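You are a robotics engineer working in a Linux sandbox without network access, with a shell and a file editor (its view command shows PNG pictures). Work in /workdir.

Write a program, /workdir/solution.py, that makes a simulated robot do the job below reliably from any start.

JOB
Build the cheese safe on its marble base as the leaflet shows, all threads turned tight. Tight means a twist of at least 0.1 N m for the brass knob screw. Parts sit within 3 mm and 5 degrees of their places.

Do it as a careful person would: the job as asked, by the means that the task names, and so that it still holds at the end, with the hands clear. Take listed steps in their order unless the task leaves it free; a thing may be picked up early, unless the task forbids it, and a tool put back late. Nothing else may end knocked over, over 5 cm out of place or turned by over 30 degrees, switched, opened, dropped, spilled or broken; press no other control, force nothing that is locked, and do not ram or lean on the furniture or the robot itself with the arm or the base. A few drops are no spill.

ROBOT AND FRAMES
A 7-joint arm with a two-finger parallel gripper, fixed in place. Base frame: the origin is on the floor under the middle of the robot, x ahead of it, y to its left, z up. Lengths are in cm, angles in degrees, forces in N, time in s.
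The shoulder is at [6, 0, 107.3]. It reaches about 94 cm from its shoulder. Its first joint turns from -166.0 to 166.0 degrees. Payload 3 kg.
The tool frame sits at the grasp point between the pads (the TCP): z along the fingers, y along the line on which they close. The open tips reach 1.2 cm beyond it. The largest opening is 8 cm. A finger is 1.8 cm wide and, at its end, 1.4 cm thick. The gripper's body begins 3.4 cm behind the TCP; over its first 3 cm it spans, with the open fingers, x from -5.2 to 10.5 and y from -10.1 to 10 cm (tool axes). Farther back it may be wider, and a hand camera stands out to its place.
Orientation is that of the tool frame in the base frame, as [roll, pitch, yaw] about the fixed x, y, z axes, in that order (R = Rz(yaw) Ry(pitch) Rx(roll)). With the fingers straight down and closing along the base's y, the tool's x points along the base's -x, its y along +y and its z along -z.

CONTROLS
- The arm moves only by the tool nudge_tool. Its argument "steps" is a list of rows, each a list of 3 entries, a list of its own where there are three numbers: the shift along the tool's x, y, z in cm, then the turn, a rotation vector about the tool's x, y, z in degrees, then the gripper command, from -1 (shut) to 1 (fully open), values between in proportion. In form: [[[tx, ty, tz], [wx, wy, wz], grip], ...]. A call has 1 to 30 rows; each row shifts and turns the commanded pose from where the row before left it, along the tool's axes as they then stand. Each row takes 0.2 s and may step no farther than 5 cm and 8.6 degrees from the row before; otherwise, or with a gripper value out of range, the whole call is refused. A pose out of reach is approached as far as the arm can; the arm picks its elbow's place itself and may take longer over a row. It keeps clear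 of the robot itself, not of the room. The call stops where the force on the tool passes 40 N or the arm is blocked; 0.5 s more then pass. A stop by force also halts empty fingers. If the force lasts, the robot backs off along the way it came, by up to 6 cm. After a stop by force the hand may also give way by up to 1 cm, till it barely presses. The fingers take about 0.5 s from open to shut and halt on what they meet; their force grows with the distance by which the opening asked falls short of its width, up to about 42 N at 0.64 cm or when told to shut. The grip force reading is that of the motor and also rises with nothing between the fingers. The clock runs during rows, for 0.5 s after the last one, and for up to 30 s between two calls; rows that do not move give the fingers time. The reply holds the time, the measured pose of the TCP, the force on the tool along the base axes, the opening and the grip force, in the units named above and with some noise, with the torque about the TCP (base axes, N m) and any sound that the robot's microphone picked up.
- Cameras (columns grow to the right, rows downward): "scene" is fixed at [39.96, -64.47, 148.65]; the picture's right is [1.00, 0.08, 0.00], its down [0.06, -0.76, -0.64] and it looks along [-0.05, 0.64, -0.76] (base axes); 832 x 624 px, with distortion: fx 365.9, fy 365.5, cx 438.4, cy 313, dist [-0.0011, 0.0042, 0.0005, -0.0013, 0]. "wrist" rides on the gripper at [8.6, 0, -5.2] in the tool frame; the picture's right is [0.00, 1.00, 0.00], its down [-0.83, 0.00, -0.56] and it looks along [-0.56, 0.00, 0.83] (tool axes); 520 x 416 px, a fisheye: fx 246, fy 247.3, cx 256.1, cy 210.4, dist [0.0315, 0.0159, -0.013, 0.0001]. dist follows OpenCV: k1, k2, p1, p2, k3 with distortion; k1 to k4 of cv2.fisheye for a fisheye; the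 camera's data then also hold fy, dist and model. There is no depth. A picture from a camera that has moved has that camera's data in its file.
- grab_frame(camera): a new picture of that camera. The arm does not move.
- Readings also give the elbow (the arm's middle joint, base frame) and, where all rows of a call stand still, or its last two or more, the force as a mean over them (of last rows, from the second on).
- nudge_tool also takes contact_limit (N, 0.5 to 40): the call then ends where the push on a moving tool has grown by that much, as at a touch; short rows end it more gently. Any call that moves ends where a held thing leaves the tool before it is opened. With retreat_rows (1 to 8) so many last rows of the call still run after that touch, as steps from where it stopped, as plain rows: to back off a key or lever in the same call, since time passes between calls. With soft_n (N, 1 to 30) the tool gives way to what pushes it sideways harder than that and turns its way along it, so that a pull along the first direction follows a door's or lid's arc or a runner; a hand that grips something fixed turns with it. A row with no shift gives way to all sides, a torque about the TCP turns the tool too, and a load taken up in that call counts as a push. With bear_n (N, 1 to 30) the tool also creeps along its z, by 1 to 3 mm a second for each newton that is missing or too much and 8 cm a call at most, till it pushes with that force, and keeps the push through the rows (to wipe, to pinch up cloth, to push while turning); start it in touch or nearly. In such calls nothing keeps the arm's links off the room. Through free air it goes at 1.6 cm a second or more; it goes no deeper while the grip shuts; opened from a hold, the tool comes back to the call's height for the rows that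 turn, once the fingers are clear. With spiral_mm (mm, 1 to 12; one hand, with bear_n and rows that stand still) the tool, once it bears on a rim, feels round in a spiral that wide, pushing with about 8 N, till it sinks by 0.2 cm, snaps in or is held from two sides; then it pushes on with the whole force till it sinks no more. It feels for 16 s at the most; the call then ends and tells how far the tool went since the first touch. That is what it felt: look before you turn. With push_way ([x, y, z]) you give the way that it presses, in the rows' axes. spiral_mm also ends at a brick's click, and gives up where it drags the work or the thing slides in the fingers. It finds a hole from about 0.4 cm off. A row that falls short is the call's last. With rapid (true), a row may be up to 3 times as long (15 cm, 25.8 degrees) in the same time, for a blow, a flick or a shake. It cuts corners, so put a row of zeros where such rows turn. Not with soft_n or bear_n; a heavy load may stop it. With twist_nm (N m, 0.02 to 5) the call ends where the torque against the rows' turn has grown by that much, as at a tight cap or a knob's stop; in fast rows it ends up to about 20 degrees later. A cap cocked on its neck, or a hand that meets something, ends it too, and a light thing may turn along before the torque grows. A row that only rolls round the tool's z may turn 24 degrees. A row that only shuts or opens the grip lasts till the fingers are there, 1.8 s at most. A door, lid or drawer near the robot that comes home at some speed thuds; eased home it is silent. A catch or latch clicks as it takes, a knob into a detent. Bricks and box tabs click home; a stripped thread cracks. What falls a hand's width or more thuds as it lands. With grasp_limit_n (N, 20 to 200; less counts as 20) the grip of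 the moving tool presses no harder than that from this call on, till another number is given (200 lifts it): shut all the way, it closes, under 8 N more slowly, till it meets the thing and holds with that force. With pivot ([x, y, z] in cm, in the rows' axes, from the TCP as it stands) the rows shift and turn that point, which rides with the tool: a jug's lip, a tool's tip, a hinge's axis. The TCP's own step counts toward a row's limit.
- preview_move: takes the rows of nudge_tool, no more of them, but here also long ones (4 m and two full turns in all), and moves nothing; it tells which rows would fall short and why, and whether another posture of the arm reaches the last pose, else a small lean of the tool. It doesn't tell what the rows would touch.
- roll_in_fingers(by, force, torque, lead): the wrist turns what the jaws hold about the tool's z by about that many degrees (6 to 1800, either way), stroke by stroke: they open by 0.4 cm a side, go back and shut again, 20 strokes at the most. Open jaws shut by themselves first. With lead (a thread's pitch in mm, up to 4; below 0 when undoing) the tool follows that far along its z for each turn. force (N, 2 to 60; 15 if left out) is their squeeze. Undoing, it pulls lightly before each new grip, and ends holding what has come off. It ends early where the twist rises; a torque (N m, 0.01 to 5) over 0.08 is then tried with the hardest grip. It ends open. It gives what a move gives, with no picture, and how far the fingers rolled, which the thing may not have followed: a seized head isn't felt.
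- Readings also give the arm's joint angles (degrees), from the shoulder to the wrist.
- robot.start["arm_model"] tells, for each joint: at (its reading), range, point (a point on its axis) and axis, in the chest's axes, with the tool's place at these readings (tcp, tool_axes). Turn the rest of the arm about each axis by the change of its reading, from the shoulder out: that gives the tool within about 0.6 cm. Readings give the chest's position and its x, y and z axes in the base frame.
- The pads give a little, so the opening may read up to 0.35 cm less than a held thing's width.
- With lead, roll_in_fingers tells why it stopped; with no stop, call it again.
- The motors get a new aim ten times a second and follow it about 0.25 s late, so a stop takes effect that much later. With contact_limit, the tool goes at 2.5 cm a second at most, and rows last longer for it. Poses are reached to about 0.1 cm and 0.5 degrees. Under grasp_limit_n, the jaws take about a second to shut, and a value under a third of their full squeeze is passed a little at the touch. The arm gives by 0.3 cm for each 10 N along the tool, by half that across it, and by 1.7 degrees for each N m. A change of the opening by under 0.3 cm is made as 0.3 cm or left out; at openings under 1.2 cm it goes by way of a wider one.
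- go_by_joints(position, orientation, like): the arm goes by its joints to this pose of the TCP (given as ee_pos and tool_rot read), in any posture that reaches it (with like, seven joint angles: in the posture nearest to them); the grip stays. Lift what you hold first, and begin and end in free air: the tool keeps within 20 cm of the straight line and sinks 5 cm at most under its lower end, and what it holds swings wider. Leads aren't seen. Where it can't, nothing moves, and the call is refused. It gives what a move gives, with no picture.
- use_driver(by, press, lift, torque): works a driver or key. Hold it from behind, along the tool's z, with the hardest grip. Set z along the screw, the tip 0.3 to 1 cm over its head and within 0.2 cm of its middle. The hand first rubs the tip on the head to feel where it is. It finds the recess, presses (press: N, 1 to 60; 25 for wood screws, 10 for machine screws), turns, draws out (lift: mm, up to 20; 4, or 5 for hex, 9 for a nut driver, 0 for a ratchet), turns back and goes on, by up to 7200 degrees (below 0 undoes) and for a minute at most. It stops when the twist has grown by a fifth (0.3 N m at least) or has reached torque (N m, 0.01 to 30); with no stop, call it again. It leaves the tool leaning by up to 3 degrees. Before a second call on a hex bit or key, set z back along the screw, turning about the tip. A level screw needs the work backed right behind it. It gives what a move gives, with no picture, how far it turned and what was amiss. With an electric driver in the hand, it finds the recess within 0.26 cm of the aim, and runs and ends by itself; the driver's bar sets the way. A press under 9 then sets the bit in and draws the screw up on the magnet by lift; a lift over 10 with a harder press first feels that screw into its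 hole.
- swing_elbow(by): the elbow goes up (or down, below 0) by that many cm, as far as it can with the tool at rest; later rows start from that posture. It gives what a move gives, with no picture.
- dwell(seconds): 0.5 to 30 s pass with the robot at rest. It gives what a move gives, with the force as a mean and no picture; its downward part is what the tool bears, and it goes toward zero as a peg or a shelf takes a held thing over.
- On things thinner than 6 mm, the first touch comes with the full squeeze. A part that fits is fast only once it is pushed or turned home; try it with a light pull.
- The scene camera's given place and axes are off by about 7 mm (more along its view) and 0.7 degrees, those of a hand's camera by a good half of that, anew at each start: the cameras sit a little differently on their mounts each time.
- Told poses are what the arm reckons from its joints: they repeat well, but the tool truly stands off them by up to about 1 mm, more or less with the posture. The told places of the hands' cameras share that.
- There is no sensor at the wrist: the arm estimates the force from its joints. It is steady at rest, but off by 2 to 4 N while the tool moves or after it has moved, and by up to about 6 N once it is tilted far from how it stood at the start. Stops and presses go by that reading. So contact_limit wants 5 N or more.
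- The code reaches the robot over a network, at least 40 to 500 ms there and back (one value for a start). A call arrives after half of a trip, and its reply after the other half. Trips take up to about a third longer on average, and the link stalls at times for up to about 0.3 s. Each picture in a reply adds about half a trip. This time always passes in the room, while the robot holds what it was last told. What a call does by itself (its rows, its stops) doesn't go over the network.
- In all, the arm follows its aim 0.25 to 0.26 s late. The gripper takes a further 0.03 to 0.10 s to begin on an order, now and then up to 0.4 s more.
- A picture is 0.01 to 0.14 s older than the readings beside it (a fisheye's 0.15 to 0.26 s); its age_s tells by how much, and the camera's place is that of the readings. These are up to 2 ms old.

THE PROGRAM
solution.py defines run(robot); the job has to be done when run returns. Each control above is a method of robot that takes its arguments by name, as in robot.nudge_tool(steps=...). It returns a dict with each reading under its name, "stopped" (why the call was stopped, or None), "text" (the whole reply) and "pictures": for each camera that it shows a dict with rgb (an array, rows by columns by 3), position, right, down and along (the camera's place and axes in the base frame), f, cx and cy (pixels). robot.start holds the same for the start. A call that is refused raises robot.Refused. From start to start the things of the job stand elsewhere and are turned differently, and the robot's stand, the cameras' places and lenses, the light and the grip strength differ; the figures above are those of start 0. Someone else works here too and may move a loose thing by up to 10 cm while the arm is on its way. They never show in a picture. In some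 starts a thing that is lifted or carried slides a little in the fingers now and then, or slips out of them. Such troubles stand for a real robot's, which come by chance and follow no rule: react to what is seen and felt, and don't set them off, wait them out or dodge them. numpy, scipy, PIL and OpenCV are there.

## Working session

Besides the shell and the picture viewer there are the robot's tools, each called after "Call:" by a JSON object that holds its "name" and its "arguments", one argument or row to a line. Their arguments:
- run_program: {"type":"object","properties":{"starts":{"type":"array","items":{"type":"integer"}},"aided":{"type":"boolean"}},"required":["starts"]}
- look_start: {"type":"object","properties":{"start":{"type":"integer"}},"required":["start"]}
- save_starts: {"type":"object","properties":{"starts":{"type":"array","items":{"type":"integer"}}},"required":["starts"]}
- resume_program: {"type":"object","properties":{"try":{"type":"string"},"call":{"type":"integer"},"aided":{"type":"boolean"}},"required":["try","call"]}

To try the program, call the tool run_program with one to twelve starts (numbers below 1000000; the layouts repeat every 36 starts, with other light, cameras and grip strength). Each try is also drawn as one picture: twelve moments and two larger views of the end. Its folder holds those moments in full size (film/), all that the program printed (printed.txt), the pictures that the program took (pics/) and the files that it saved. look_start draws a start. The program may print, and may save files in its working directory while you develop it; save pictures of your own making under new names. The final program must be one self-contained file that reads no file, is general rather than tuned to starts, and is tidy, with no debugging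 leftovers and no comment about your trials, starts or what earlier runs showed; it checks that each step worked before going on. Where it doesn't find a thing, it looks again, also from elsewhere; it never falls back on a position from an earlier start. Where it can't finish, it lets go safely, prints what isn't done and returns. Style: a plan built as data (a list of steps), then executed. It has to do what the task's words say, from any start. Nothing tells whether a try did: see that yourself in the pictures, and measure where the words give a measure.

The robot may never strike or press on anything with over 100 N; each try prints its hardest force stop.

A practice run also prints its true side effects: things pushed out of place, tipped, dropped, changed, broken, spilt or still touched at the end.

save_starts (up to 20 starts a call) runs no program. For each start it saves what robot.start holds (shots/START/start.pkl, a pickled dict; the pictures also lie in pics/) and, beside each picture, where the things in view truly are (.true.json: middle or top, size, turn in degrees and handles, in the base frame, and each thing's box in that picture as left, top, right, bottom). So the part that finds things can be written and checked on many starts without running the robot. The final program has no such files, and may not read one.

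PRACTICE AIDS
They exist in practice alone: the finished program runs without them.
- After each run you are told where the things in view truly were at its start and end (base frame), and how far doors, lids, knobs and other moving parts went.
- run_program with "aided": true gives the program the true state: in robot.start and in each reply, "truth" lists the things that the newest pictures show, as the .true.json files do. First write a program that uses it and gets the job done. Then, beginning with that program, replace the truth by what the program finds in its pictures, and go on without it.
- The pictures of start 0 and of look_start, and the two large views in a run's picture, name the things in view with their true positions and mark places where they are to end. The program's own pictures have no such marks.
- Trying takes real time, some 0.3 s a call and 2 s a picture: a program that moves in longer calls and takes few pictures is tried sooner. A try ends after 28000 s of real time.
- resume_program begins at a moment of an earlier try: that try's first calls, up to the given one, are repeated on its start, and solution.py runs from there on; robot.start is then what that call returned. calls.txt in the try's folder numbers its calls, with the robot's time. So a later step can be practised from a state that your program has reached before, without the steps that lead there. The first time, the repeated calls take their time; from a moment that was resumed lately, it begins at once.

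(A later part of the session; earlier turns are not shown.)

```bash
cd /workdir; cat src/d_vision.py src/e_tracing.py
```

```text
# ------------------------------------------------------------------------------------ vision

def hand_shape(opening):
    """The fingers and the palm in the tool's frame, as far as they block the wrist camera."""
    hand, inner = Shape().block((-30, -30, -30), (2.6, 30, -3.7)), opening / 2
    for side in (1, -1):
        for half, near, far, low, high in ((1.0, 0.0, 1.5, -1.2, 1.25), (1.15, 0.5, 2.4, -2.2, -0.3),
                                           (1.3, 0.2, 3.0, -4.0, -1.6)):
            ys = sorted((side * (inner + near), side * (inner + far)))
            hand.block((-half, ys[0], low), (half, ys[1], high))
    return hand


def told_camera(picture):
    axes = np.array([picture[name] for name in ("right", "down", "along")], float).T
    return Pose(picture["position"], Rotation.from_matrix(axes).as_matrix())


def edge_strength(step, contrast):
    """How strong a step in colour is, where it is of the expected kind."""
    grey = step.mean(-1, keepdims=True)
    plain = np.sqrt(3 * grey[..., 0] ** 2 + 4 * ((step - grey) ** 2).sum(-1))
    return np.where(contrast.any(-1), np.maximum((step * contrast).sum(-1), 0), plain)


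class View:
    """A wrist picture with the tool's pose and the camera's mount on the tool."""

    def __init__(self, picture, tool, opening, mount):
        self.image = cv2.GaussianBlur(picture["rgb"].astype(np.float32), (0, 0), 0.7)
        self.focal = np.array([picture["f"], picture["fy"]])
        self.centre = np.array([picture["cx"], picture["cy"]])
        self.distortion = np.r_[1, picture["dist"]][::-1]
        self.tool, self.hand = tool, hand_shape(opening)
        self.blockers = []              # (shape, pose) of known things that may be in the way
        self.camera = tool @ mount

    def imagined(self, tool, blockers):
        """The same camera on the tool at another pose, to foresee what it would show."""
        view = copy(self)
        view.tool, view.camera, view.blockers = tool, tool @ self.tool.inverse() @ self.camera, blockers
        return view

    def project(self, points, camera=None):
        q = (camera or self.camera).inverse()(points)
        radius = np.hypot(q[..., 0], q[..., 1]) + 1e-12
        angle = np.arctan2(radius, q[..., 2])
        scale = angle * np.polyval(self.distortion, np.minimum(angle, 1.6) ** 2) / radius
        return q[..., :2] * scale[..., None] * self.focal + self.centre

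    def rays(self, uv):
        """The directions in which pixels look."""
        flat, angles = (uv - self.centre) / self.focal, np.linspace(0, 1.6, 200)
        angle = np.interp(np.linalg.norm(flat, axis=1), angles * np.polyval(self.distortion, angles ** 2), angles)
        return np.c_[unit(flat) * np.sin(angle)[:, None], np.cos(angle)] @ self.camera.R.T

    def frames(self, uv):
        """Which pixels lie well inside the picture and its round field."""
        half = np.array(self.image.shape[1::-1]) / 2
        return (np.abs(uv - half) < half - 6).all(-1) & (np.linalg.norm(uv - half, axis=-1) < half[0] - 8)

    def shows(self, points):
        """Which points lie in the picture and are not behind the hand or a blocker."""
        inside = self.frames(self.project(points))
        for shape, pose in [(self.hand, self.tool)] + self.blockers:
            back = pose.inverse()
            inside[inside] = ~shape.hides(back(self.camera.p), back(points[inside]), 0.11)
        return inside

    def sample(self, uv, image=None):
        uv = np.asarray(uv, np.float32)
        return cv2.remap(self.image if image is None else image, uv[..., 0], uv[..., 1],
                         cv2.INTER_CUBIC, borderMode=cv2.BORDER_REPLICATE)

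    def sight(self, shape, pose):
        """The edges of a shape that this view should show: points, normals in the picture, contrasts."""
        eye = pose.inverse()(self.camera.p)
        rows = shape.edges(eye)
        rows = rows[~shape.hides(eye, rows[:, :3], -0.03)]
        points = pose(rows[:, :3])
        keep = self.shows(points)
        rows, points = rows[keep], points[keep]
        uv = self.project(points)
        along = self.project(points + 0.02 * rows[:, 3:6] @ pose.R.T) - uv
        inward = self.project(points + 0.02 * rows[:, 6:9] @ pose.R.T) - uv
        normals = unit(along)[:, ::-1] * (1, -1)
        normals *= np.where((normals * inward).sum(1) < 0, -1, 1)[:, None]
        return rows[:, :3], uv, normals, rows[:, 9:]

    def profiles(self, uv, normals, contrasts, reach):
        """How strongly an edge shows at each half pixel along each normal, from -reach to reach."""
        offsets = np.arange(-reach - 0.5, reach + 0.75, 0.5)
        line = uv[:, None] + offsets[None, :, None] * normals[:, None]
        side = normals[:, None, ::-1] * (1, -1)
        colours = sum(self.sample(line + s * side) for s in (-1.2, 0, 1.2)) / 3
        return offsets[1:-1], edge_strength(colours[:, 2:] - colours[:, :-2], contrasts[:, None])

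    def match(self, uv, normals, contrasts, reach):
        """The best edge along each normal: its offset in pixels and its strength."""
        offsets, strength = self.profiles(uv, normals, contrasts, reach + 0.5)
        left, middle, right = strength[:, :-2], strength[:, 1:-1], strength[:, 2:]
        peaks = np.where((middle >= left) & (middle > right), middle, 0)
        best = (np.sqrt(peaks) * np.exp(-0.5 * (offsets[1:-1] / reach) ** 2)).argmax(1)
        i = np.arange(len(uv))
        a, b, c = left[i, best], middle[i, best], right[i, best]
        fine = np.clip(0.5 * (a - c) / np.minimum(a - 2 * b + c, -1e-6), -0.5, 0.5)
        return offsets[1:-1][best] + 0.5 * fine, peaks[i, best]


class Fit:
    """The outcome of an edge fit."""

    def __init__(self, x, errors, strengths):
        self.x, self.count = x, len(errors)
        self.agreeing = (np.abs(errors) < 0.8) & (strengths > 2.5)
        self.quality = float(self.agreeing.mean()) if self.count else 0.0
        self.support = (self.quality - 0.45) * self.count       # more agreeing points than chance gives
        self.pose = None


def fit_edges(sightings, spread, reaches, start=None):
    """Fits parameters x, whose prior is zero with the given spread, to the edges in the pictures.

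    Each sighting is (view, shape, place); place(x) gives the shape's pose and the camera's.
    """
    spread = np.array(spread, float)
    free = np.flatnonzero(spread > 0)
    x = np.zeros(len(spread)) if start is None else np.array(start, float)
    errors = strengths = np.zeros(0)
    for reach in reaches:
        found = []
        for view, shape, place in sightings:
            pose, view.camera = place(x)
            points, uv, normals, contrasts = view.sight(shape, pose)
            if len(points):
                offsets, strength = view.match(uv, normals, contrasts, reach)
                found.append((view, place, points, normals, (uv * normals).sum(1) + offsets, strength))
        if not found:
            return Fit(x, np.zeros(0), np.zeros(0))

        def residuals(x):
            parts = []
            for view, place, points, normals, aims, _ in found:
                pose, camera = place(x)
                parts.append((view.project(pose(points), camera) * normals).sum(1) - aims)
            return np.concatenate(parts)

        strengths = np.concatenate([entry[-1] for entry in found])
        errors = residuals(x)
        slopes = np.array([residuals(x + 1e-3 * np.eye(len(x))[i]) - errors for i in free]).T / 1e-3
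        trust = strengths ** 2 / (strengths ** 2 + 36)
        prior, step = spread[free] ** -2, np.zeros(len(free))
        for scale in np.geomspace(reach, max(0.35, reach / 5), 6):
            weights = trust / (1 + ((errors + slopes @ step) / scale) ** 2) ** 2
            step = -np.linalg.solve(slopes.T @ (slopes * weights[:, None]) + np.diag(prior),
                                    slopes.T @ (weights * errors) + prior * x[free])
        x[free] += step
        errors = errors + slopes @ step
    return Fit(x, errors, strengths)


def grid(**axes):
    """All combinations of shifts (x, y, z) and turns (rx, ry, rz), each given as (extent, step)."""
    ticks = [np.arange(-extent, extent + step / 2, step) for extent, step in
             (axes.get(name, (0, 1)) for name in ("x", "y", "z", "rx", "ry", "rz"))]
    return np.stack(np.meshgrid(*ticks), -1).reshape(-1, 6)


def sweep(views, shape, pose, frame, moves):
    """The poses that the moves of a frame give a shape, those whose edges show best first."""
    turns, within, scores = turn(moves[:, 3:]), frame.inverse() @ pose, np.zeros(len(moves))
    for view in views:
        points, _, normals, contrasts = view.sight(shape, pose)
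        pick = np.random.default_rng(0).permutation(len(points))[:200 // len(views)]
        for batch in np.array_split(np.arange(len(moves)), len(moves) // 1000 + 1) if len(pick) else ():
            moved = within(points[pick]) @ turns[batch].transpose(0, 2, 1) + moves[batch, None, :3]
            uv = view.project(frame(moved))
            step = view.sample(uv + 1.5 * normals[pick]) - view.sample(uv - 1.5 * normals[pick])
            strength = edge_strength(step, contrasts[pick])
            scores[batch] += (strength ** 2 / (strength ** 2 + 15 ** 2)).sum(1)
    while scores.max() > 0:
        best = moves[scores.argmax()]
        yield frame.varied(best) @ within
        scores[(np.abs(moves - best) <= 0.21 * np.ptp(moves, axis=0)).all(1)] = 0


def fit_pose(views, shape, pose, spread, frame=None, moves=None, enough=0.88, reaches=(4, 3, 2, 1.5, 1.5)):
    """Refines a shape's pose. The spread says how far it may shift and turn in the given frame.

    Where that doesn't fit well enough, it starts again from the most promising of the moves.
    """
    frame = frame or pose
    within = frame.inverse() @ pose

    def refine(start):
        origin = start @ within.inverse()
        fit = fit_edges([(view, shape, lambda x, view=view: (origin.varied(x) @ within, view.camera))
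                         for view in views], spread, reaches)
        fit.pose = origin.varied(fit.x) @ within
        return fit

    near = refine(pose)
    if moves is None or near.quality >= enough:
        return near
    others = [refine(start) for start in islice(sweep(views, shape, pose, frame, moves), 3)]
    return max([near] + others, key=lambda fit: fit.quality + 0.05 * (fit is near))

# ------------------------------------------------------------------------------ fallen parts

BINS, BIN_OFFSET, BIN_SIZE = (32, 56, 80), (22, 24, 44), np.float32([0.12, 0.025, 0.035])
LANDINGS = [(0, 0, 0), (180, 0, 0), (90, 0, 0), (0, 90, 0)]
UPSIDE_DOWN = turn(180 * unit(X + Y))
# The turns about its middle after which a part fills about the same space.
LOOKALIKES = {"post": [turn(a * Z) for a in range(0, 360, 45)], "driver": [turn(a * Z) for a in range(0, 180, 45)],
              "panel": [np.eye(3), turn(90 * Y)], "sleeve": [np.eye(3)],
              "knob": [np.eye(3), UPSIDE_DOWN] + [turn(90 * toward(a)) for a in range(0, 360, 60)],
              "roof": [np.eye(3), UPSIDE_DOWN, turn(45 * Z)]}


def colour_bins(view, on_table, scale):
    """Each pixel's colour relative to that of the table within some pixels of it, which evens out the light."""
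    colours = tints(cv2.GaussianBlur(view.image, (0, 0), 0.7))
    small, weights = colours[::4, ::4], np.float32(on_table[::4, ::4, None])
    trust = weights
    for _ in range(3):
        sums = np.dstack([small * trust, trust])
        sums = cv2.GaussianBlur(sums, (0, 0), scale / 4) + 0.02 * sums.mean((0, 1))
        table = sums[..., :3] / (sums[..., 3:] + 1e-9)
        trust = weights / (1 + (((small - table) / BIN_SIZE) ** 2).sum(-1, keepdims=True) ** 2)
    colours -= cv2.resize(np.float32(table), colours.shape[1::-1])
    colours[(colours[..., 0] < -1) & (colours[..., 2] < 0.5)] = (-1.5, 0, 0)     # black has no hue
    return np.ravel_multi_index(np.moveaxis((colours / BIN_SIZE + BIN_OFFSET).astype(int), -1, 0), BINS, mode="clip")


def blur_for(kind):
    return 70 if kind in ("shelf", "roof") else 20


def palette(bins, spread):
    """How common each colour is among the given ones, with some spread in brightness."""
    counts = np.bincount(bins, minlength=np.prod(BINS)).reshape(BINS) / max(len(bins), 1)
    return ndimage.gaussian_filter(counts.astype(np.float32), (spread, 0.8, 0.8)).ravel()


def render(view, items, margin):
    """For each pixel, the distance to the nearest of the (shape, pose) items and its index; -1 for none."""
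    height, width = view.image.shape[:2]
    uv = np.stack(np.meshgrid(np.arange(0.5, width, 2), np.arange(0.5, height, 2)), -1).reshape(-1, 2)
    rays, eye, far = view.rays(uv), view.camera.p, 200.0
    distances, indices = np.where(view.frames(uv), far, 0), np.full(len(uv), -1)
    for index, (shape, pose) in enumerate(items + [(view.hand, view.tool)]):
        back, offset = pose.inverse(), pose(shape.middle) - eye
        beyond = norm(offset) ** 2 - (norm(np.ptp(shape.cloud, axis=0)) / 2 + margin) ** 2
        near = np.flatnonzero((rays @ offset > np.sqrt(max(beyond, 0))) | (beyond < 0))
        hit = far * shape.entries(back(eye), back(eye + far * rays[near]), margin)
        nearer = hit < distances[near]
        distances[near[nearer]], indices[near[nearer]] = hit[nearer], index
    return [np.kron(a.reshape(height // 2, -1), np.ones((2, 2), a.dtype))
            for a in (distances.astype(np.float32), indices.astype(np.int8))]


class Clues:
    """Where pictures show a part's colours in place of what is known to be there. The scene's first item is the table."""

    def __init__(self, views, scene, part):
        self.views, self.shape, self.world = views, FALLEN_SHAPES[part.kind], Shape()
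        for item in scene:
            self.world.include(*item)
        self.distances, indices = map(np.array, zip(*(render(view, scene, 0.2) for view in views)))
        self.distances[indices < 0] = 0
        bins = np.array([colour_bins(view, index == 0, blur_for(part.kind)) for view, index in zip(views, indices)])
        signs = np.zeros(bins.shape, np.float32)
        for index in np.unique(indices):
            where = indices == index
            signs[where] = ((part.colours / (part.colours + palette(bins[where], 0.7) + 2e-4)) ** 2)[bins[where]]
        self.signs = [(sign + cv2.morphologyEx(sign, cv2.MORPH_CLOSE, np.ones((7, 7)))) / 2 for sign in signs]

    def at(self, points):
        """From 0 to 1, how much the pictures speak for the part being at each point."""
        total, count = 0, min(1.0, 0.2 * len(self.views))
        for view, distances, signs in zip(self.views, self.distances, self.signs):
            u, v = np.clip(view.project(points) + 0.5, 0, np.array(signs.shape[::-1]) - 1).astype(int).T
            shown = np.linalg.norm(points - view.camera.p, axis=-1) < distances[v, u].T + 0.6
            total, count = total + shown * signs[v, u].T, count + shown
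        return total / count

    def spots(self, low, high, count):
        """The likeliest places for the part in a box, among those that are near to something it could rest on."""
        size = np.ptp(self.shape.cloud, axis=0)
        ticks = [np.arange(a, b, np.clip(size.min() / 2, 0.5, 0.9)) for a, b in zip(low, high)]
        level = np.stack(np.meshgrid(*ticks[:2], [0.0], indexing="ij"), -1)[:, :, 0]
        score = ndimage.uniform_filter(np.stack([np.float32(self.at(level + z * Z)) for z in ticks[2]], -1), 2)
        best = np.argsort(-score, axis=None)[:20000]
        spots = np.transpose([t[i] for t, i in zip(ticks, np.unravel_index(best, score.shape))])
        spots = spots[self.world.depths(spots) > -0.5 * size.max() - 0.3]
        for _ in range(count):
            if len(spots):
                yield spots[0]
                spots = spots[np.linalg.norm((spots - spots[0])[:, :2], axis=1) > 3]

    def settle(self, spot):
        """Breeds poses of the part around a spot toward the one that covers the clues best."""
        shape, rng = self.shape, np.random.default_rng(0)
        size = np.ptp(shape.cloud, axis=0)
        points = (rng.random((20000, 3)) - 0.5) * (size + 2) + shape.middle
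        depths, gap = shape.depths(points), min(0.9, 0.4 * size.max())
        inside, outside = points[depths > 0][:50], points[(depths < -gap / 2) & (depths > -gap)][:40]
        centre = inside.mean(0)
        R = turn(rng.normal(size=(1500, 3)) * (12, 12, 0)) @ turn(rng.uniform(0, 360, (1500, 1)) * Z)
        R[:300] = R[:300] @ Rotation.random(300, rng).as_matrix()
        R[300:] = R[300:] @ turn(np.array(LANDINGS)[rng.integers(len(LANDINGS), size=1200)])
        p = spot - np.einsum("nij,nj->ni", R, rng.choice(inside, len(R)) - centre)
        for scale in np.geomspace(1, 0.12, 14):
            within, without = (self.at((points - centre) @ R.transpose(0, 2, 1) + p[:, None])
                               for points in (inside, outside))
            scores = within.mean(1) - 0.7 * without.mean(1)
            best = np.argsort(-scores)[:40]
            found = Pose(p[best[0]], R[best[0]]) @ Pose(-centre)
            jolts = rng.normal(size=(8 * len(best), 6)) * scale * (np.arange(8 * len(best)) >= len(best))[:, None]
            p = np.tile(p[best], (8, 1)) + jolts[:, :3] * (0.15 + 0.04 * size.max())
            R = turn(jolts[:, 3:] * 90 / (3 + size.max())) @ np.tile(R[best], (8, 1, 1))
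        return scores.max(), found

    def misfit(self, pose):
        """How far the part would hover over what is known, or sink into it."""
        return abs(self.world.depths(pose(self.shape.cloud)).max())


def turned_about_middle(shape, pose, R):
    return pose @ Pose(shape.middle - R @ shape.middle, R)


def fit_fallen(views, kind, pose, doubt=1.0):
    """Refines the pose of a part that may lie anyhow."""
    shape = FALLEN_SHAPES[kind]
    tips = min(8.0, 40 / np.ptp(shape.cloud, axis=0).max())
    spread = doubt * np.array([0.4, 0.4, 0.4, tips, tips, 0 if kind in ROUND + ("screw",) else 6])
    fit = fit_pose(views, shape, pose, spread, pose @ Pose(shape.middle), reaches=(7, 5, 4, 3, 2, 1.5, 1.5)[-3 - round(4 * doubt):])
    dbg_fit(kind, views, shape, pose, fit, "fallen")
    return fit


def fit_lookalikes(views, kind, pose):
    """Of the poses that fill about the same space, the one whose edges fit best."""
    return max((fit_fallen(views, kind, turned_about_middle(FALLEN_SHAPES[kind], pose, R))
                for R in LOOKALIKES.get(kind, [np.eye(3), UPSIDE_DOWN])), key=lambda fit: fit.support)
```

```bash
cd /workdir; cat src/g_bench.py
```

```text
# ------------------------------------------------------------------------------------- bench

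CRUISE = 24.7           # the empty hand's height over the table, clear of all but the leaflet
HEADROOM, SIDEROOM = 3.0, 2.5
SURVEY = ([(48, a, 108, -8) for a in (55, 75, 95)] + [(68, a, 106, -15) for a in range(85, -16, -20)]
          + [(48, a, 108, -8) for a in (-25, -5, 15, 35)])      # distance, azimuth, height, tilt
CONTENTS = {"stand": [("post", (x, y, SEAT)) for x, y in PITS],
            "rack": [("panel", (x, y, SEAT)) for x, y in SLOTS],
            "block": [("screw", (0, -3, 3.2)), ("driver", (0, 3, 0.5))]}
SLID_ON_TABLE = grid(x=(1.5, 0.15), y=(1.5, 0.15), rz=(4.5, 1.5))


class Thing:
    """Something on the table. One that is carried by another, or by the arm, is placed in that frame."""

    def __init__(self, kind, place=None, carrier=None):
        self.kind, self.shape, self.place, self.carrier = kind, SHAPES[kind], place, carrier
        self.lost = False       # its place is unknown
        self.fallen = False     # it may lie anyhow and on anything
        self.colours = None     # how common each colour is on it
        self.home = None        # its seat in the holder that it was taken from

    @property
    def pose(self):
        return self.carrier.pose @ self.place if self.carrier else self.place

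    @pose.setter
    def pose(self, pose):
        self.place = self.carrier.pose.inverse() @ pose if self.carrier else pose

    @property
    def ground(self):
        """What stands on the table for it: its holder, or itself."""
        return self.carrier if isinstance(self.carrier, Thing) else self

    def hand_to(self, carrier):
        pose, self.carrier = self.pose, carrier
        self.pose = pose


class Bench:
    """What is known of the table, and the ways to move over it and to look at it."""

    def __init__(self, arm):
        self.arm, self.things = arm, []
        self.table_z = self.table_tint = self.table_top = None

    def all(self, kind):
        return [thing for thing in self.things if thing.kind == kind]

    def one(self, kind):
        return self.all(kind)[0]

    def load(self, carrier):
        return [thing for thing in self.things if thing.carrier is carrier]

    def standing(self, *exempt):
        """The things whose places are known, but for what the hand holds."""
        return [thing for thing in self.things
                if thing not in exempt and thing.carrier is not self.arm and not thing.lost]

    def surroundings(self, *exempt):
        """All standing things as one shape."""
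        shape = Shape()
        for thing in self.standing(*exempt):
            shape.include(thing.shape, thing.pose)
        return shape

    def from_edge(self, point):
        """How far inside the table's outline a point lies."""
        return cv2.pointPolygonTest(np.float32(self.table_top), (float(point[0]), float(point[1])), True)

    def free_spots(self, part):
        """Places on the table with room around them, the handiest first."""
        spots = spots_in_reach(50, self.table_z)
        rooms = cKDTree(self.surroundings(part).cloud[:, :2]).query(spots[:, :2])[0]
        merits = np.array([min(room, 12, 1.5 * self.from_edge(spot)) - 0.04 * norm(spot - part.pose.p)
                           - 0.5 * max(0.0, norm(spot - SHOULDER) - 80) for spot, room in zip(spots, rooms)])
        merits[rooms < np.abs(part.shape.cloud[:, :2]).max() * 1.42 + 1] = -99
        for _ in range(5):
            spot = spots[merits.argmax()]
            merits[np.linalg.norm(spots - spot, axis=1) < 7] -= 50
            yield spot

    # Moving

    def relief(self):
        """A function that gives the height of what stands at or beside places."""
        cloud, size = self.surroundings().cloud, round(4 * SIDEROOM) + 1

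        def cells(places):
            return tuple(np.moveaxis(np.clip(2 * places[..., :2] + 150, 0, 399).astype(int), -1, 0))

        heights = np.full((400, 400), self.table_z, np.float32)
        np.maximum.at(heights, cells(cloud), cloud[:, 2])
        heights = cv2.dilate(heights, cv2.getStructuringElement(cv2.MORPH_ELLIPSE, (size, size)))
        return lambda places: heights[cells(places)]

    def way_to(self, goal, low):
        """Stations that lead over everything to above the goal. A low way keeps a fall short."""
        arm, relief, shares = self.arm, self.relief(), np.linspace(0, 1, 40)[:, None]
        start, end = arm.stations_to(goal)
        line = start + shares * (end - start)
        least = np.r_[np.zeros(len(line) - 1), end[2]] if low else np.maximum(line[:, 2], self.table_z + CRUISE)
        body = np.vstack([hand_cloud(arm.width)] + [held.place(held.shape.cloud) for held in self.load(arm)])
        bodies = np.array([body @ pose_at(station).R.T for station in line])
        across = unit(np.cross(Z, end[:3] - start[:3]))

        def bent(first, second):
            way = line.copy()
            way[:, :3] += 3 * shares * (1 - shares) * ((1 - shares) * first + shares * second) * across
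            needed = (relief(bodies + way[:, None, :3]) + HEADROOM - bodies[..., 2]).max(1)
            way[:, 2] = ndimage.grey_closing(np.maximum(needed, least), 5)
            return way

        def risk(way):
            falls = way[:, 2] + bodies[..., 2].min(1) - self.table_z
            exposure = [1 + 0.25 * fall + 0.7 * max(0.0, 8 - self.from_edge(p)) + max(0.0, norm(p - SHOULDER) - 82)
                        for fall, p in zip(falls, way[:, :3])]
            return np.linalg.norm(np.diff(way[:, :3], axis=0, prepend=[start[:3]]), axis=1) @ exposure

        bends = range(-24, 25, 12) if self.load(arm) else [0]
        way = min((bent(first, second) for first in bends for second in bends), key=risk)
        tall = self.surroundings().cloud
        tall = tall[tall[:, 2] > self.table_z + 10]
        for station in way:
            station[2] += next((extra for extra in range(0, 12, 2) if clearance(
                within_reach(pose_at(station).raised(extra)), arm.width, tall) > 1.5), 12)
        stairs = np.repeat(way, 2, axis=0)
        stairs[1:-1, 2] = np.repeat(np.maximum(way[1:, 2], way[:-1, 2]), 2)
        return [start, *stairs]

    def fly(self, goal, low=False):
        """Goes over everything to above the goal, as near as the arm reaches at that height."""
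        arm, loaded = self.arm, bool(self.load(self.arm))
        spare = min(1.2, max(0.3, min(spare_reach(arm.aim), spare_reach(goal))))
        path = [within_reach(pose, spare) for pose in through(self.way_to(goal, low or loaded), 2 if loaded else 3.5)]
        arm.go(path)
        arm.raise_elbow()
        if arm.aim.gap(path[-1])[0] > 0.3 or arm.aim.gap(path[-1])[1] > 1:
            arm.move(path[-1])

    def look_from(self, tool, low=False):
        self.fly(tool, low)
        return self.arm.picture()

    # Measuring

    def outline_of(self, thing):
        """The shape of a thing with all that sits in it."""
        shape = Shape().include(thing.shape, Pose())
        for part in self.load(thing):
            shape.include(part.shape, part.place)
        if any(part.kind == "roof" for part in self.load(thing)):
            shape.rows = shape.rows[shape.rows[:, 2] > ROOF_SEAT + 1]
            shape.walls = [(z[z > KNOB_SEAT], radius[z > KNOB_SEAT], slope[z > KNOB_SEAT], *rest)
                           for z, radius, slope, *rest in shape.walls]
        return shape

    def blockers(self, thing, tool, near):
        """What may hide a thing near a point from the camera."""
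        return [(other.shape, tool @ other.place if other.carrier is self.arm else other.pose)
                for other in self.things if thing not in (other, other.carrier) and not other.lost
                and (other.carrier is self.arm or norm(other.pose.p - near) < 35)]

    def fit(self, thing, views, spread, pose=None, **options):
        """Fits a thing, with all that sits in it, to the pictures."""
        shape, pose = self.outline_of(thing), pose or thing.pose
        for view in views:
            view.blockers = self.blockers(thing, view.tool, pose.p)
        fit = fit_pose(views, shape, pose, spread, **options)
        dbg_fit(thing.kind, views, shape, pose, fit)
        return fit

    def confirm(self, thing, view, doubt=0.3):
        """Whether a thing that stands on the table is about where it was; its place is refined if so."""
        if thing.fallen:
            view.blockers = self.blockers(thing, view.tool, thing.pose.p)
            fit = fit_fallen([view], thing.kind, thing.pose, 0.15)
            return fit.quality > 0.3 or fit.count < 20
        spin = 0 if thing.kind in ROUND else 3 * doubt
        fit = self.fit(thing, [view], (doubt, doubt, 0.04, 0, 0, spin), moves=SLID_ON_TABLE,
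                       enough=0.74 if doubt > 0.25 else 0.6)
        if fit.quality < 0.58 or fit.count < 20:
            return False
        thing.pose = Pose.upright([*fit.pose.p[:2], self.table_z], fit.pose.yaw)
        return True

    # Finding

    def survey(self, turned=0.0):
        """Pictures of the whole table, from high up."""
        arm, views = self.arm, []
        for distance, angle, height, tilt in SURVEY:
            angle += turned
            tool = Pose(around(distance, angle, height), pointing(angle, tilt))
            if self.table_z is None:
                start, end = arm.stations_to(tool)
                arm.go(through([start, np.r_[start[:2], end[2], start[3:]], end], 3.5))
            else:
                self.fly(tool)
            views.append(arm.picture())
        return views

    def chart(self, views, centre=None, half=None):
        span = np.array([(-20, -65), (105, 105)]) if self.table_top is None else self.table_top
        low, high = (span.min(0), span.max(0)) if centre is None else (centre[:2] - half, centre[:2] + half)
        for view in views:
            view.camera = view.tool @ self.arm.mount
            view.blockers = [(held.shape, view.tool @ held.place) for held in self.load(self.arm)]
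        return Chart(views, self.table_tint, self.table_z, low, high)

    def find(self, thing, chart, yaws=None, rough=False):
        """Looks for a thing in the chart and checks the likeliest places by their edges."""
        period, least, looks = LOOKS[thing.kind]
        if any(part.kind == "roof" for part in self.load(thing)):
            looks = [(material, ROOF_SEAT + height, *rest) for material, height, *rest in LOOKS["roof"][2]]
        distances = np.linalg.norm(chart.places - SHOULDER[:2], axis=-1)
        allowed = chart.within(self.table_top, 1.0) & (distances > 28) & (distances < 108)
        for other in self.standing(thing) if thing.lost else ():
            if other.carrier is None:
                allowed &= ~chart.within(other.pose(other.shape.cloud))
        spread = (0.5, 0.5, 1.5 * rough, 3 * (thing.kind == "leaflet"), 0, 3 * (thing.kind not in ROUND))
        reaches = (10, 8, 6, 4, 3, 2) if rough or thing.kind == "leaflet" else (4, 3, 2, 1.5)
        found = []
        for score, pose in chart.candidates(looks, yaws or range(0, period or 1, 6), allowed, 3):
            if score > least and not (found and found[0][0] > score + 1):
                views = sorted(chart.views, key=lambda v: norm(v.camera.p - pose.p) - 99 * v.shows(pose.p[None])[0])
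                fit = self.fit(thing, views[:1 if rough else 4], spread, pose, reaches=reaches,
                               moves=SLID_ON_TABLE, enough=0.74)
                if fit.quality > 0.55:
                    found.append((score + fit.quality, fit.pose))
        if found:
            thing.pose, thing.lost = max(found, key=lambda entry: entry[0])[1], False
        dbg("find", thing.kind, [(round(float(f[0]), 2), f[1].p) for f in found])
        return bool(found)

    def discover(self, kind, chart, **options):
        """Adds a thing, with what it holds, if the chart shows it."""
        thing = Thing(kind, Pose())
        group = [thing] + [Thing(part, Pose(at), thing) for part, at in CONTENTS.get(kind, [])]
        thing.lost = True
        self.things += group
        if not self.find(thing, chart, range(-150, 30, 4) if kind == "leaflet" else None, **options):
            del self.things[-len(group):]
        return not thing.lost

    def find_again(self, thing):
        """Looks for a thing that is no longer where it was: nearby first, then everywhere."""
        dbg("find again", thing.kind)
        if thing.fallen:
            return self.trace(thing)
        was, facing = thing.pose, azimuth(thing.pose.p)
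        yaws = None if thing.kind in ROUND else list(was.yaw + np.arange(-45, 46, 5))
        views = [self.look_from(Pose(was.p + 32 * Z + 9 * toward(facing + side), pointing(facing + yaw, -8)))
                 for side, yaw in ((120, 0), (0, -20), (-120, 0))]
        if not (self.find(thing, self.chart(views, was.p, 28), yaws) or
                self.find(thing, self.chart(self.survey()), yaws)):
            raise Trouble(f"the {thing.kind} was not found again")

    # Tracing a fallen part

    def scene(self, *exempt):
        """The table and what stands on it, as (shape, pose)."""
        corners = np.c_[self.table_top, np.full(len(self.table_top), self.table_z - 0.2)]
        sides = np.cross(unit(np.roll(corners, -1, 0) - corners), Z)
        table = Shape()
        table.cloud = corners
        table.solids = [(np.vstack([sides, Z, -Z]), np.r_[(sides * corners).sum(1), corners[0, 2], 3 - corners[0, 2]])]
        return [(table, Pose())] + [(thing.shape, thing.pose) for thing in self.standing(*exempt)]

    def learn_colours(self, part, views):
        """Notes a part's colours, to know it again. Of beech, only the lit faces differ from the table."""
        scene, bins = self.scene(part) + [(FALLEN_SHAPES[part.kind], part.pose)], []
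        for view in views:
            indices = render(view, scene, -0.08)[1]
            bins.append(colour_bins(view, indices == 0, blur_for(part.kind))[indices == len(scene) - 1])
        bins = np.sort(np.concatenate(bins))
        part.colours = palette(bins[int(0.7 * len(bins)):] if part.kind in BEECH else bins, 1.5)

    def guesses(self, part, views, low, high, count):
        """How a part may lie in a box, as (likelihood, pose), the likeliest first."""
        shape, scene, found = FALLEN_SHAPES[part.kind], self.scene(part), []
        clues = Clues(views, scene, part)
        for score, pose in sorted(map(clues.settle, clues.spots(low, high, count)), key=lambda entry: -entry[0]):
            if len(found) < 3 and all(norm(pose(shape.middle) - other(shape.middle)) > 1.5 for _, other in found):
                near = sorted(views, key=lambda view: norm(view.camera.p - pose.p))[:5]
                for view in near:
                    view.blockers = scene[1:]
                fit = fit_lookalikes(near, part.kind, pose)
                found.append((min(score, 0.25) * 2 + fit.quality - 0.3 * clues.misfit(fit.pose), fit.pose))
                dbg("guess", part.kind, (found[-1][0], score, fit.quality, clues.misfit(fit.pose)), fit.count, fit.pose(shape.middle), fit.pose.lean)
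        return sorted(found, key=lambda entry: -entry[0])

    def views_round(self, point, low=False):
        facing = azimuth(point)
        return [self.look_from(Pose(point - 3 * toward(facing + yaw), pointing(facing + yaw)), low)
                for yaw in ((-65, 45, 155) if low else (195, 120, 45, -30, -105))]

    def examine(self, part, far_views=()):
        """Looks closely at a fallen part from all round; tells whether it is there."""
        shape = FALLEN_SHAPES[part.kind]
        middle, size = part.pose(shape.middle), np.ptp(shape.cloud, axis=0).max()
        views = self.views_round(middle + (5 + 0.3 * size) * Z, low=True) + list(far_views)
        found = self.guesses(part, views, middle - size / 3 - 0.6, middle + size / 3 + 0.6, 2)
        dbg_truth(part.kind)
        likelihood, part.pose = (found + [(0, part.pose)])[0]
        return likelihood > 0.8

    def trace(self, part):
        """Finds a part however it lies: near where it was last known to be, or else anywhere on the table."""
        self.arm.grip(OPEN)
        fell = np.r_[part.pose.p[:2], self.table_z + 0.3]
        part.carrier, part.place, part.lost, part.fallen = None, Pose(fell), True, True
        views = self.views_round(fell)
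        dbg("TRACE", part.kind, fell); dbg_truth(part.kind)
        for low, high in ((fell[:2] - 22, fell[:2] + 22), (self.table_top.min(0), self.table_top.max(0))):
            for likelihood, pose in self.guesses(part, views, [*low, fell[2]], [*high, fell[2] + 19], 7):
                if likelihood > 0.3 and norm(pose.p - SHOULDER) < 100:
                    part.place, part.lost = pose, False
                    if self.examine(part, views[:5:2]):
                        return
                    part.place, part.lost = Pose(fell), True
            if len(views) == 5:
                views += self.survey()
        raise Trouble(f"the {part.kind} was not found again")

    # Calibrating

    def calibrate(self):
        """Finds the camera's true mount from views of the base, and the table's height by touch."""
        arm, base = self.arm, self.one("base")
        facing, start, views = azimuth(base.pose.p), base.pose, []
        for yaw, tilt, ahead in ((0, 20, -12), (-80, 0, 0), (0, -25, 6), (90, 0, 0), (170, 0, 0)):
            views.append(self.look_from(Pose(start.p + ahead * toward(facing + yaw), pointing(facing + yaw, tilt))))

        def placed(x, view):
            return start.varied([*x[6:9], 0, 0, x[9]]), view.tool @ arm.told_mount.varied(x)

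        def solve(x, doubt):
            sightings = [(view, base.shape, lambda x, view=view: placed(x, view)) for view in views]
            fit = fit_edges(sightings, [0.5] * 3 + [0.7] * 3 + [1, 1, doubt, 2], (4, 3, 2, 1.5, 1.5), x)
            dbg("calibration", fit.x, fit.quality, start.p)
            return fit, placed(fit.x, views[0])[0]

        marks = np.array([(x, y, SLAB) for x, y in CORNERS] + [ROD_TOP * Z])
        wide = grid(x=(2.4, 0.3), y=(2.4, 0.3), z=(2, 0.5), rz=(2, 2))
        seen = [view.project(self.fit(base, [view], (1, 1, 1, 1, 1, 2), moves=wide).pose(marks)) for view in views]

        def misses(x):
            return np.concatenate([x] + [(view.project(placed(x, view)[0](marks), placed(x, view)[1]) - uv).ravel()
                                         for view, uv in zip(views, seen)])

        fit, pose = solve(least_squares(misses, np.zeros(10), loss="soft_l1").x, 1.5)
        if fit.quality < 0.85:
            return False
        arm.grip(0)
        on_rod = Pose(pose.p + (ROD_TOP + TIP) * Z, pointing(facing + 170))
        arm.creep(on_rod.raised(1.5))
        missed = arm.feel(on_rod.raised(-1.0), pace=0.1)
        touched = arm.pose.p[2] - ROD_TOP - TIP
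        arm.move(arm.aim.raised(3))
        arm.grip(OPEN)
        if missed:
            return False
        start = pose.raised(touched - pose.p[2])
        fit, base.pose = solve(np.r_[fit.x[:6], np.zeros(4)], 0.03)
        self.table_z, arm.mount = base.pose.p[2], arm.told_mount.varied(fit.x)
        return True
```

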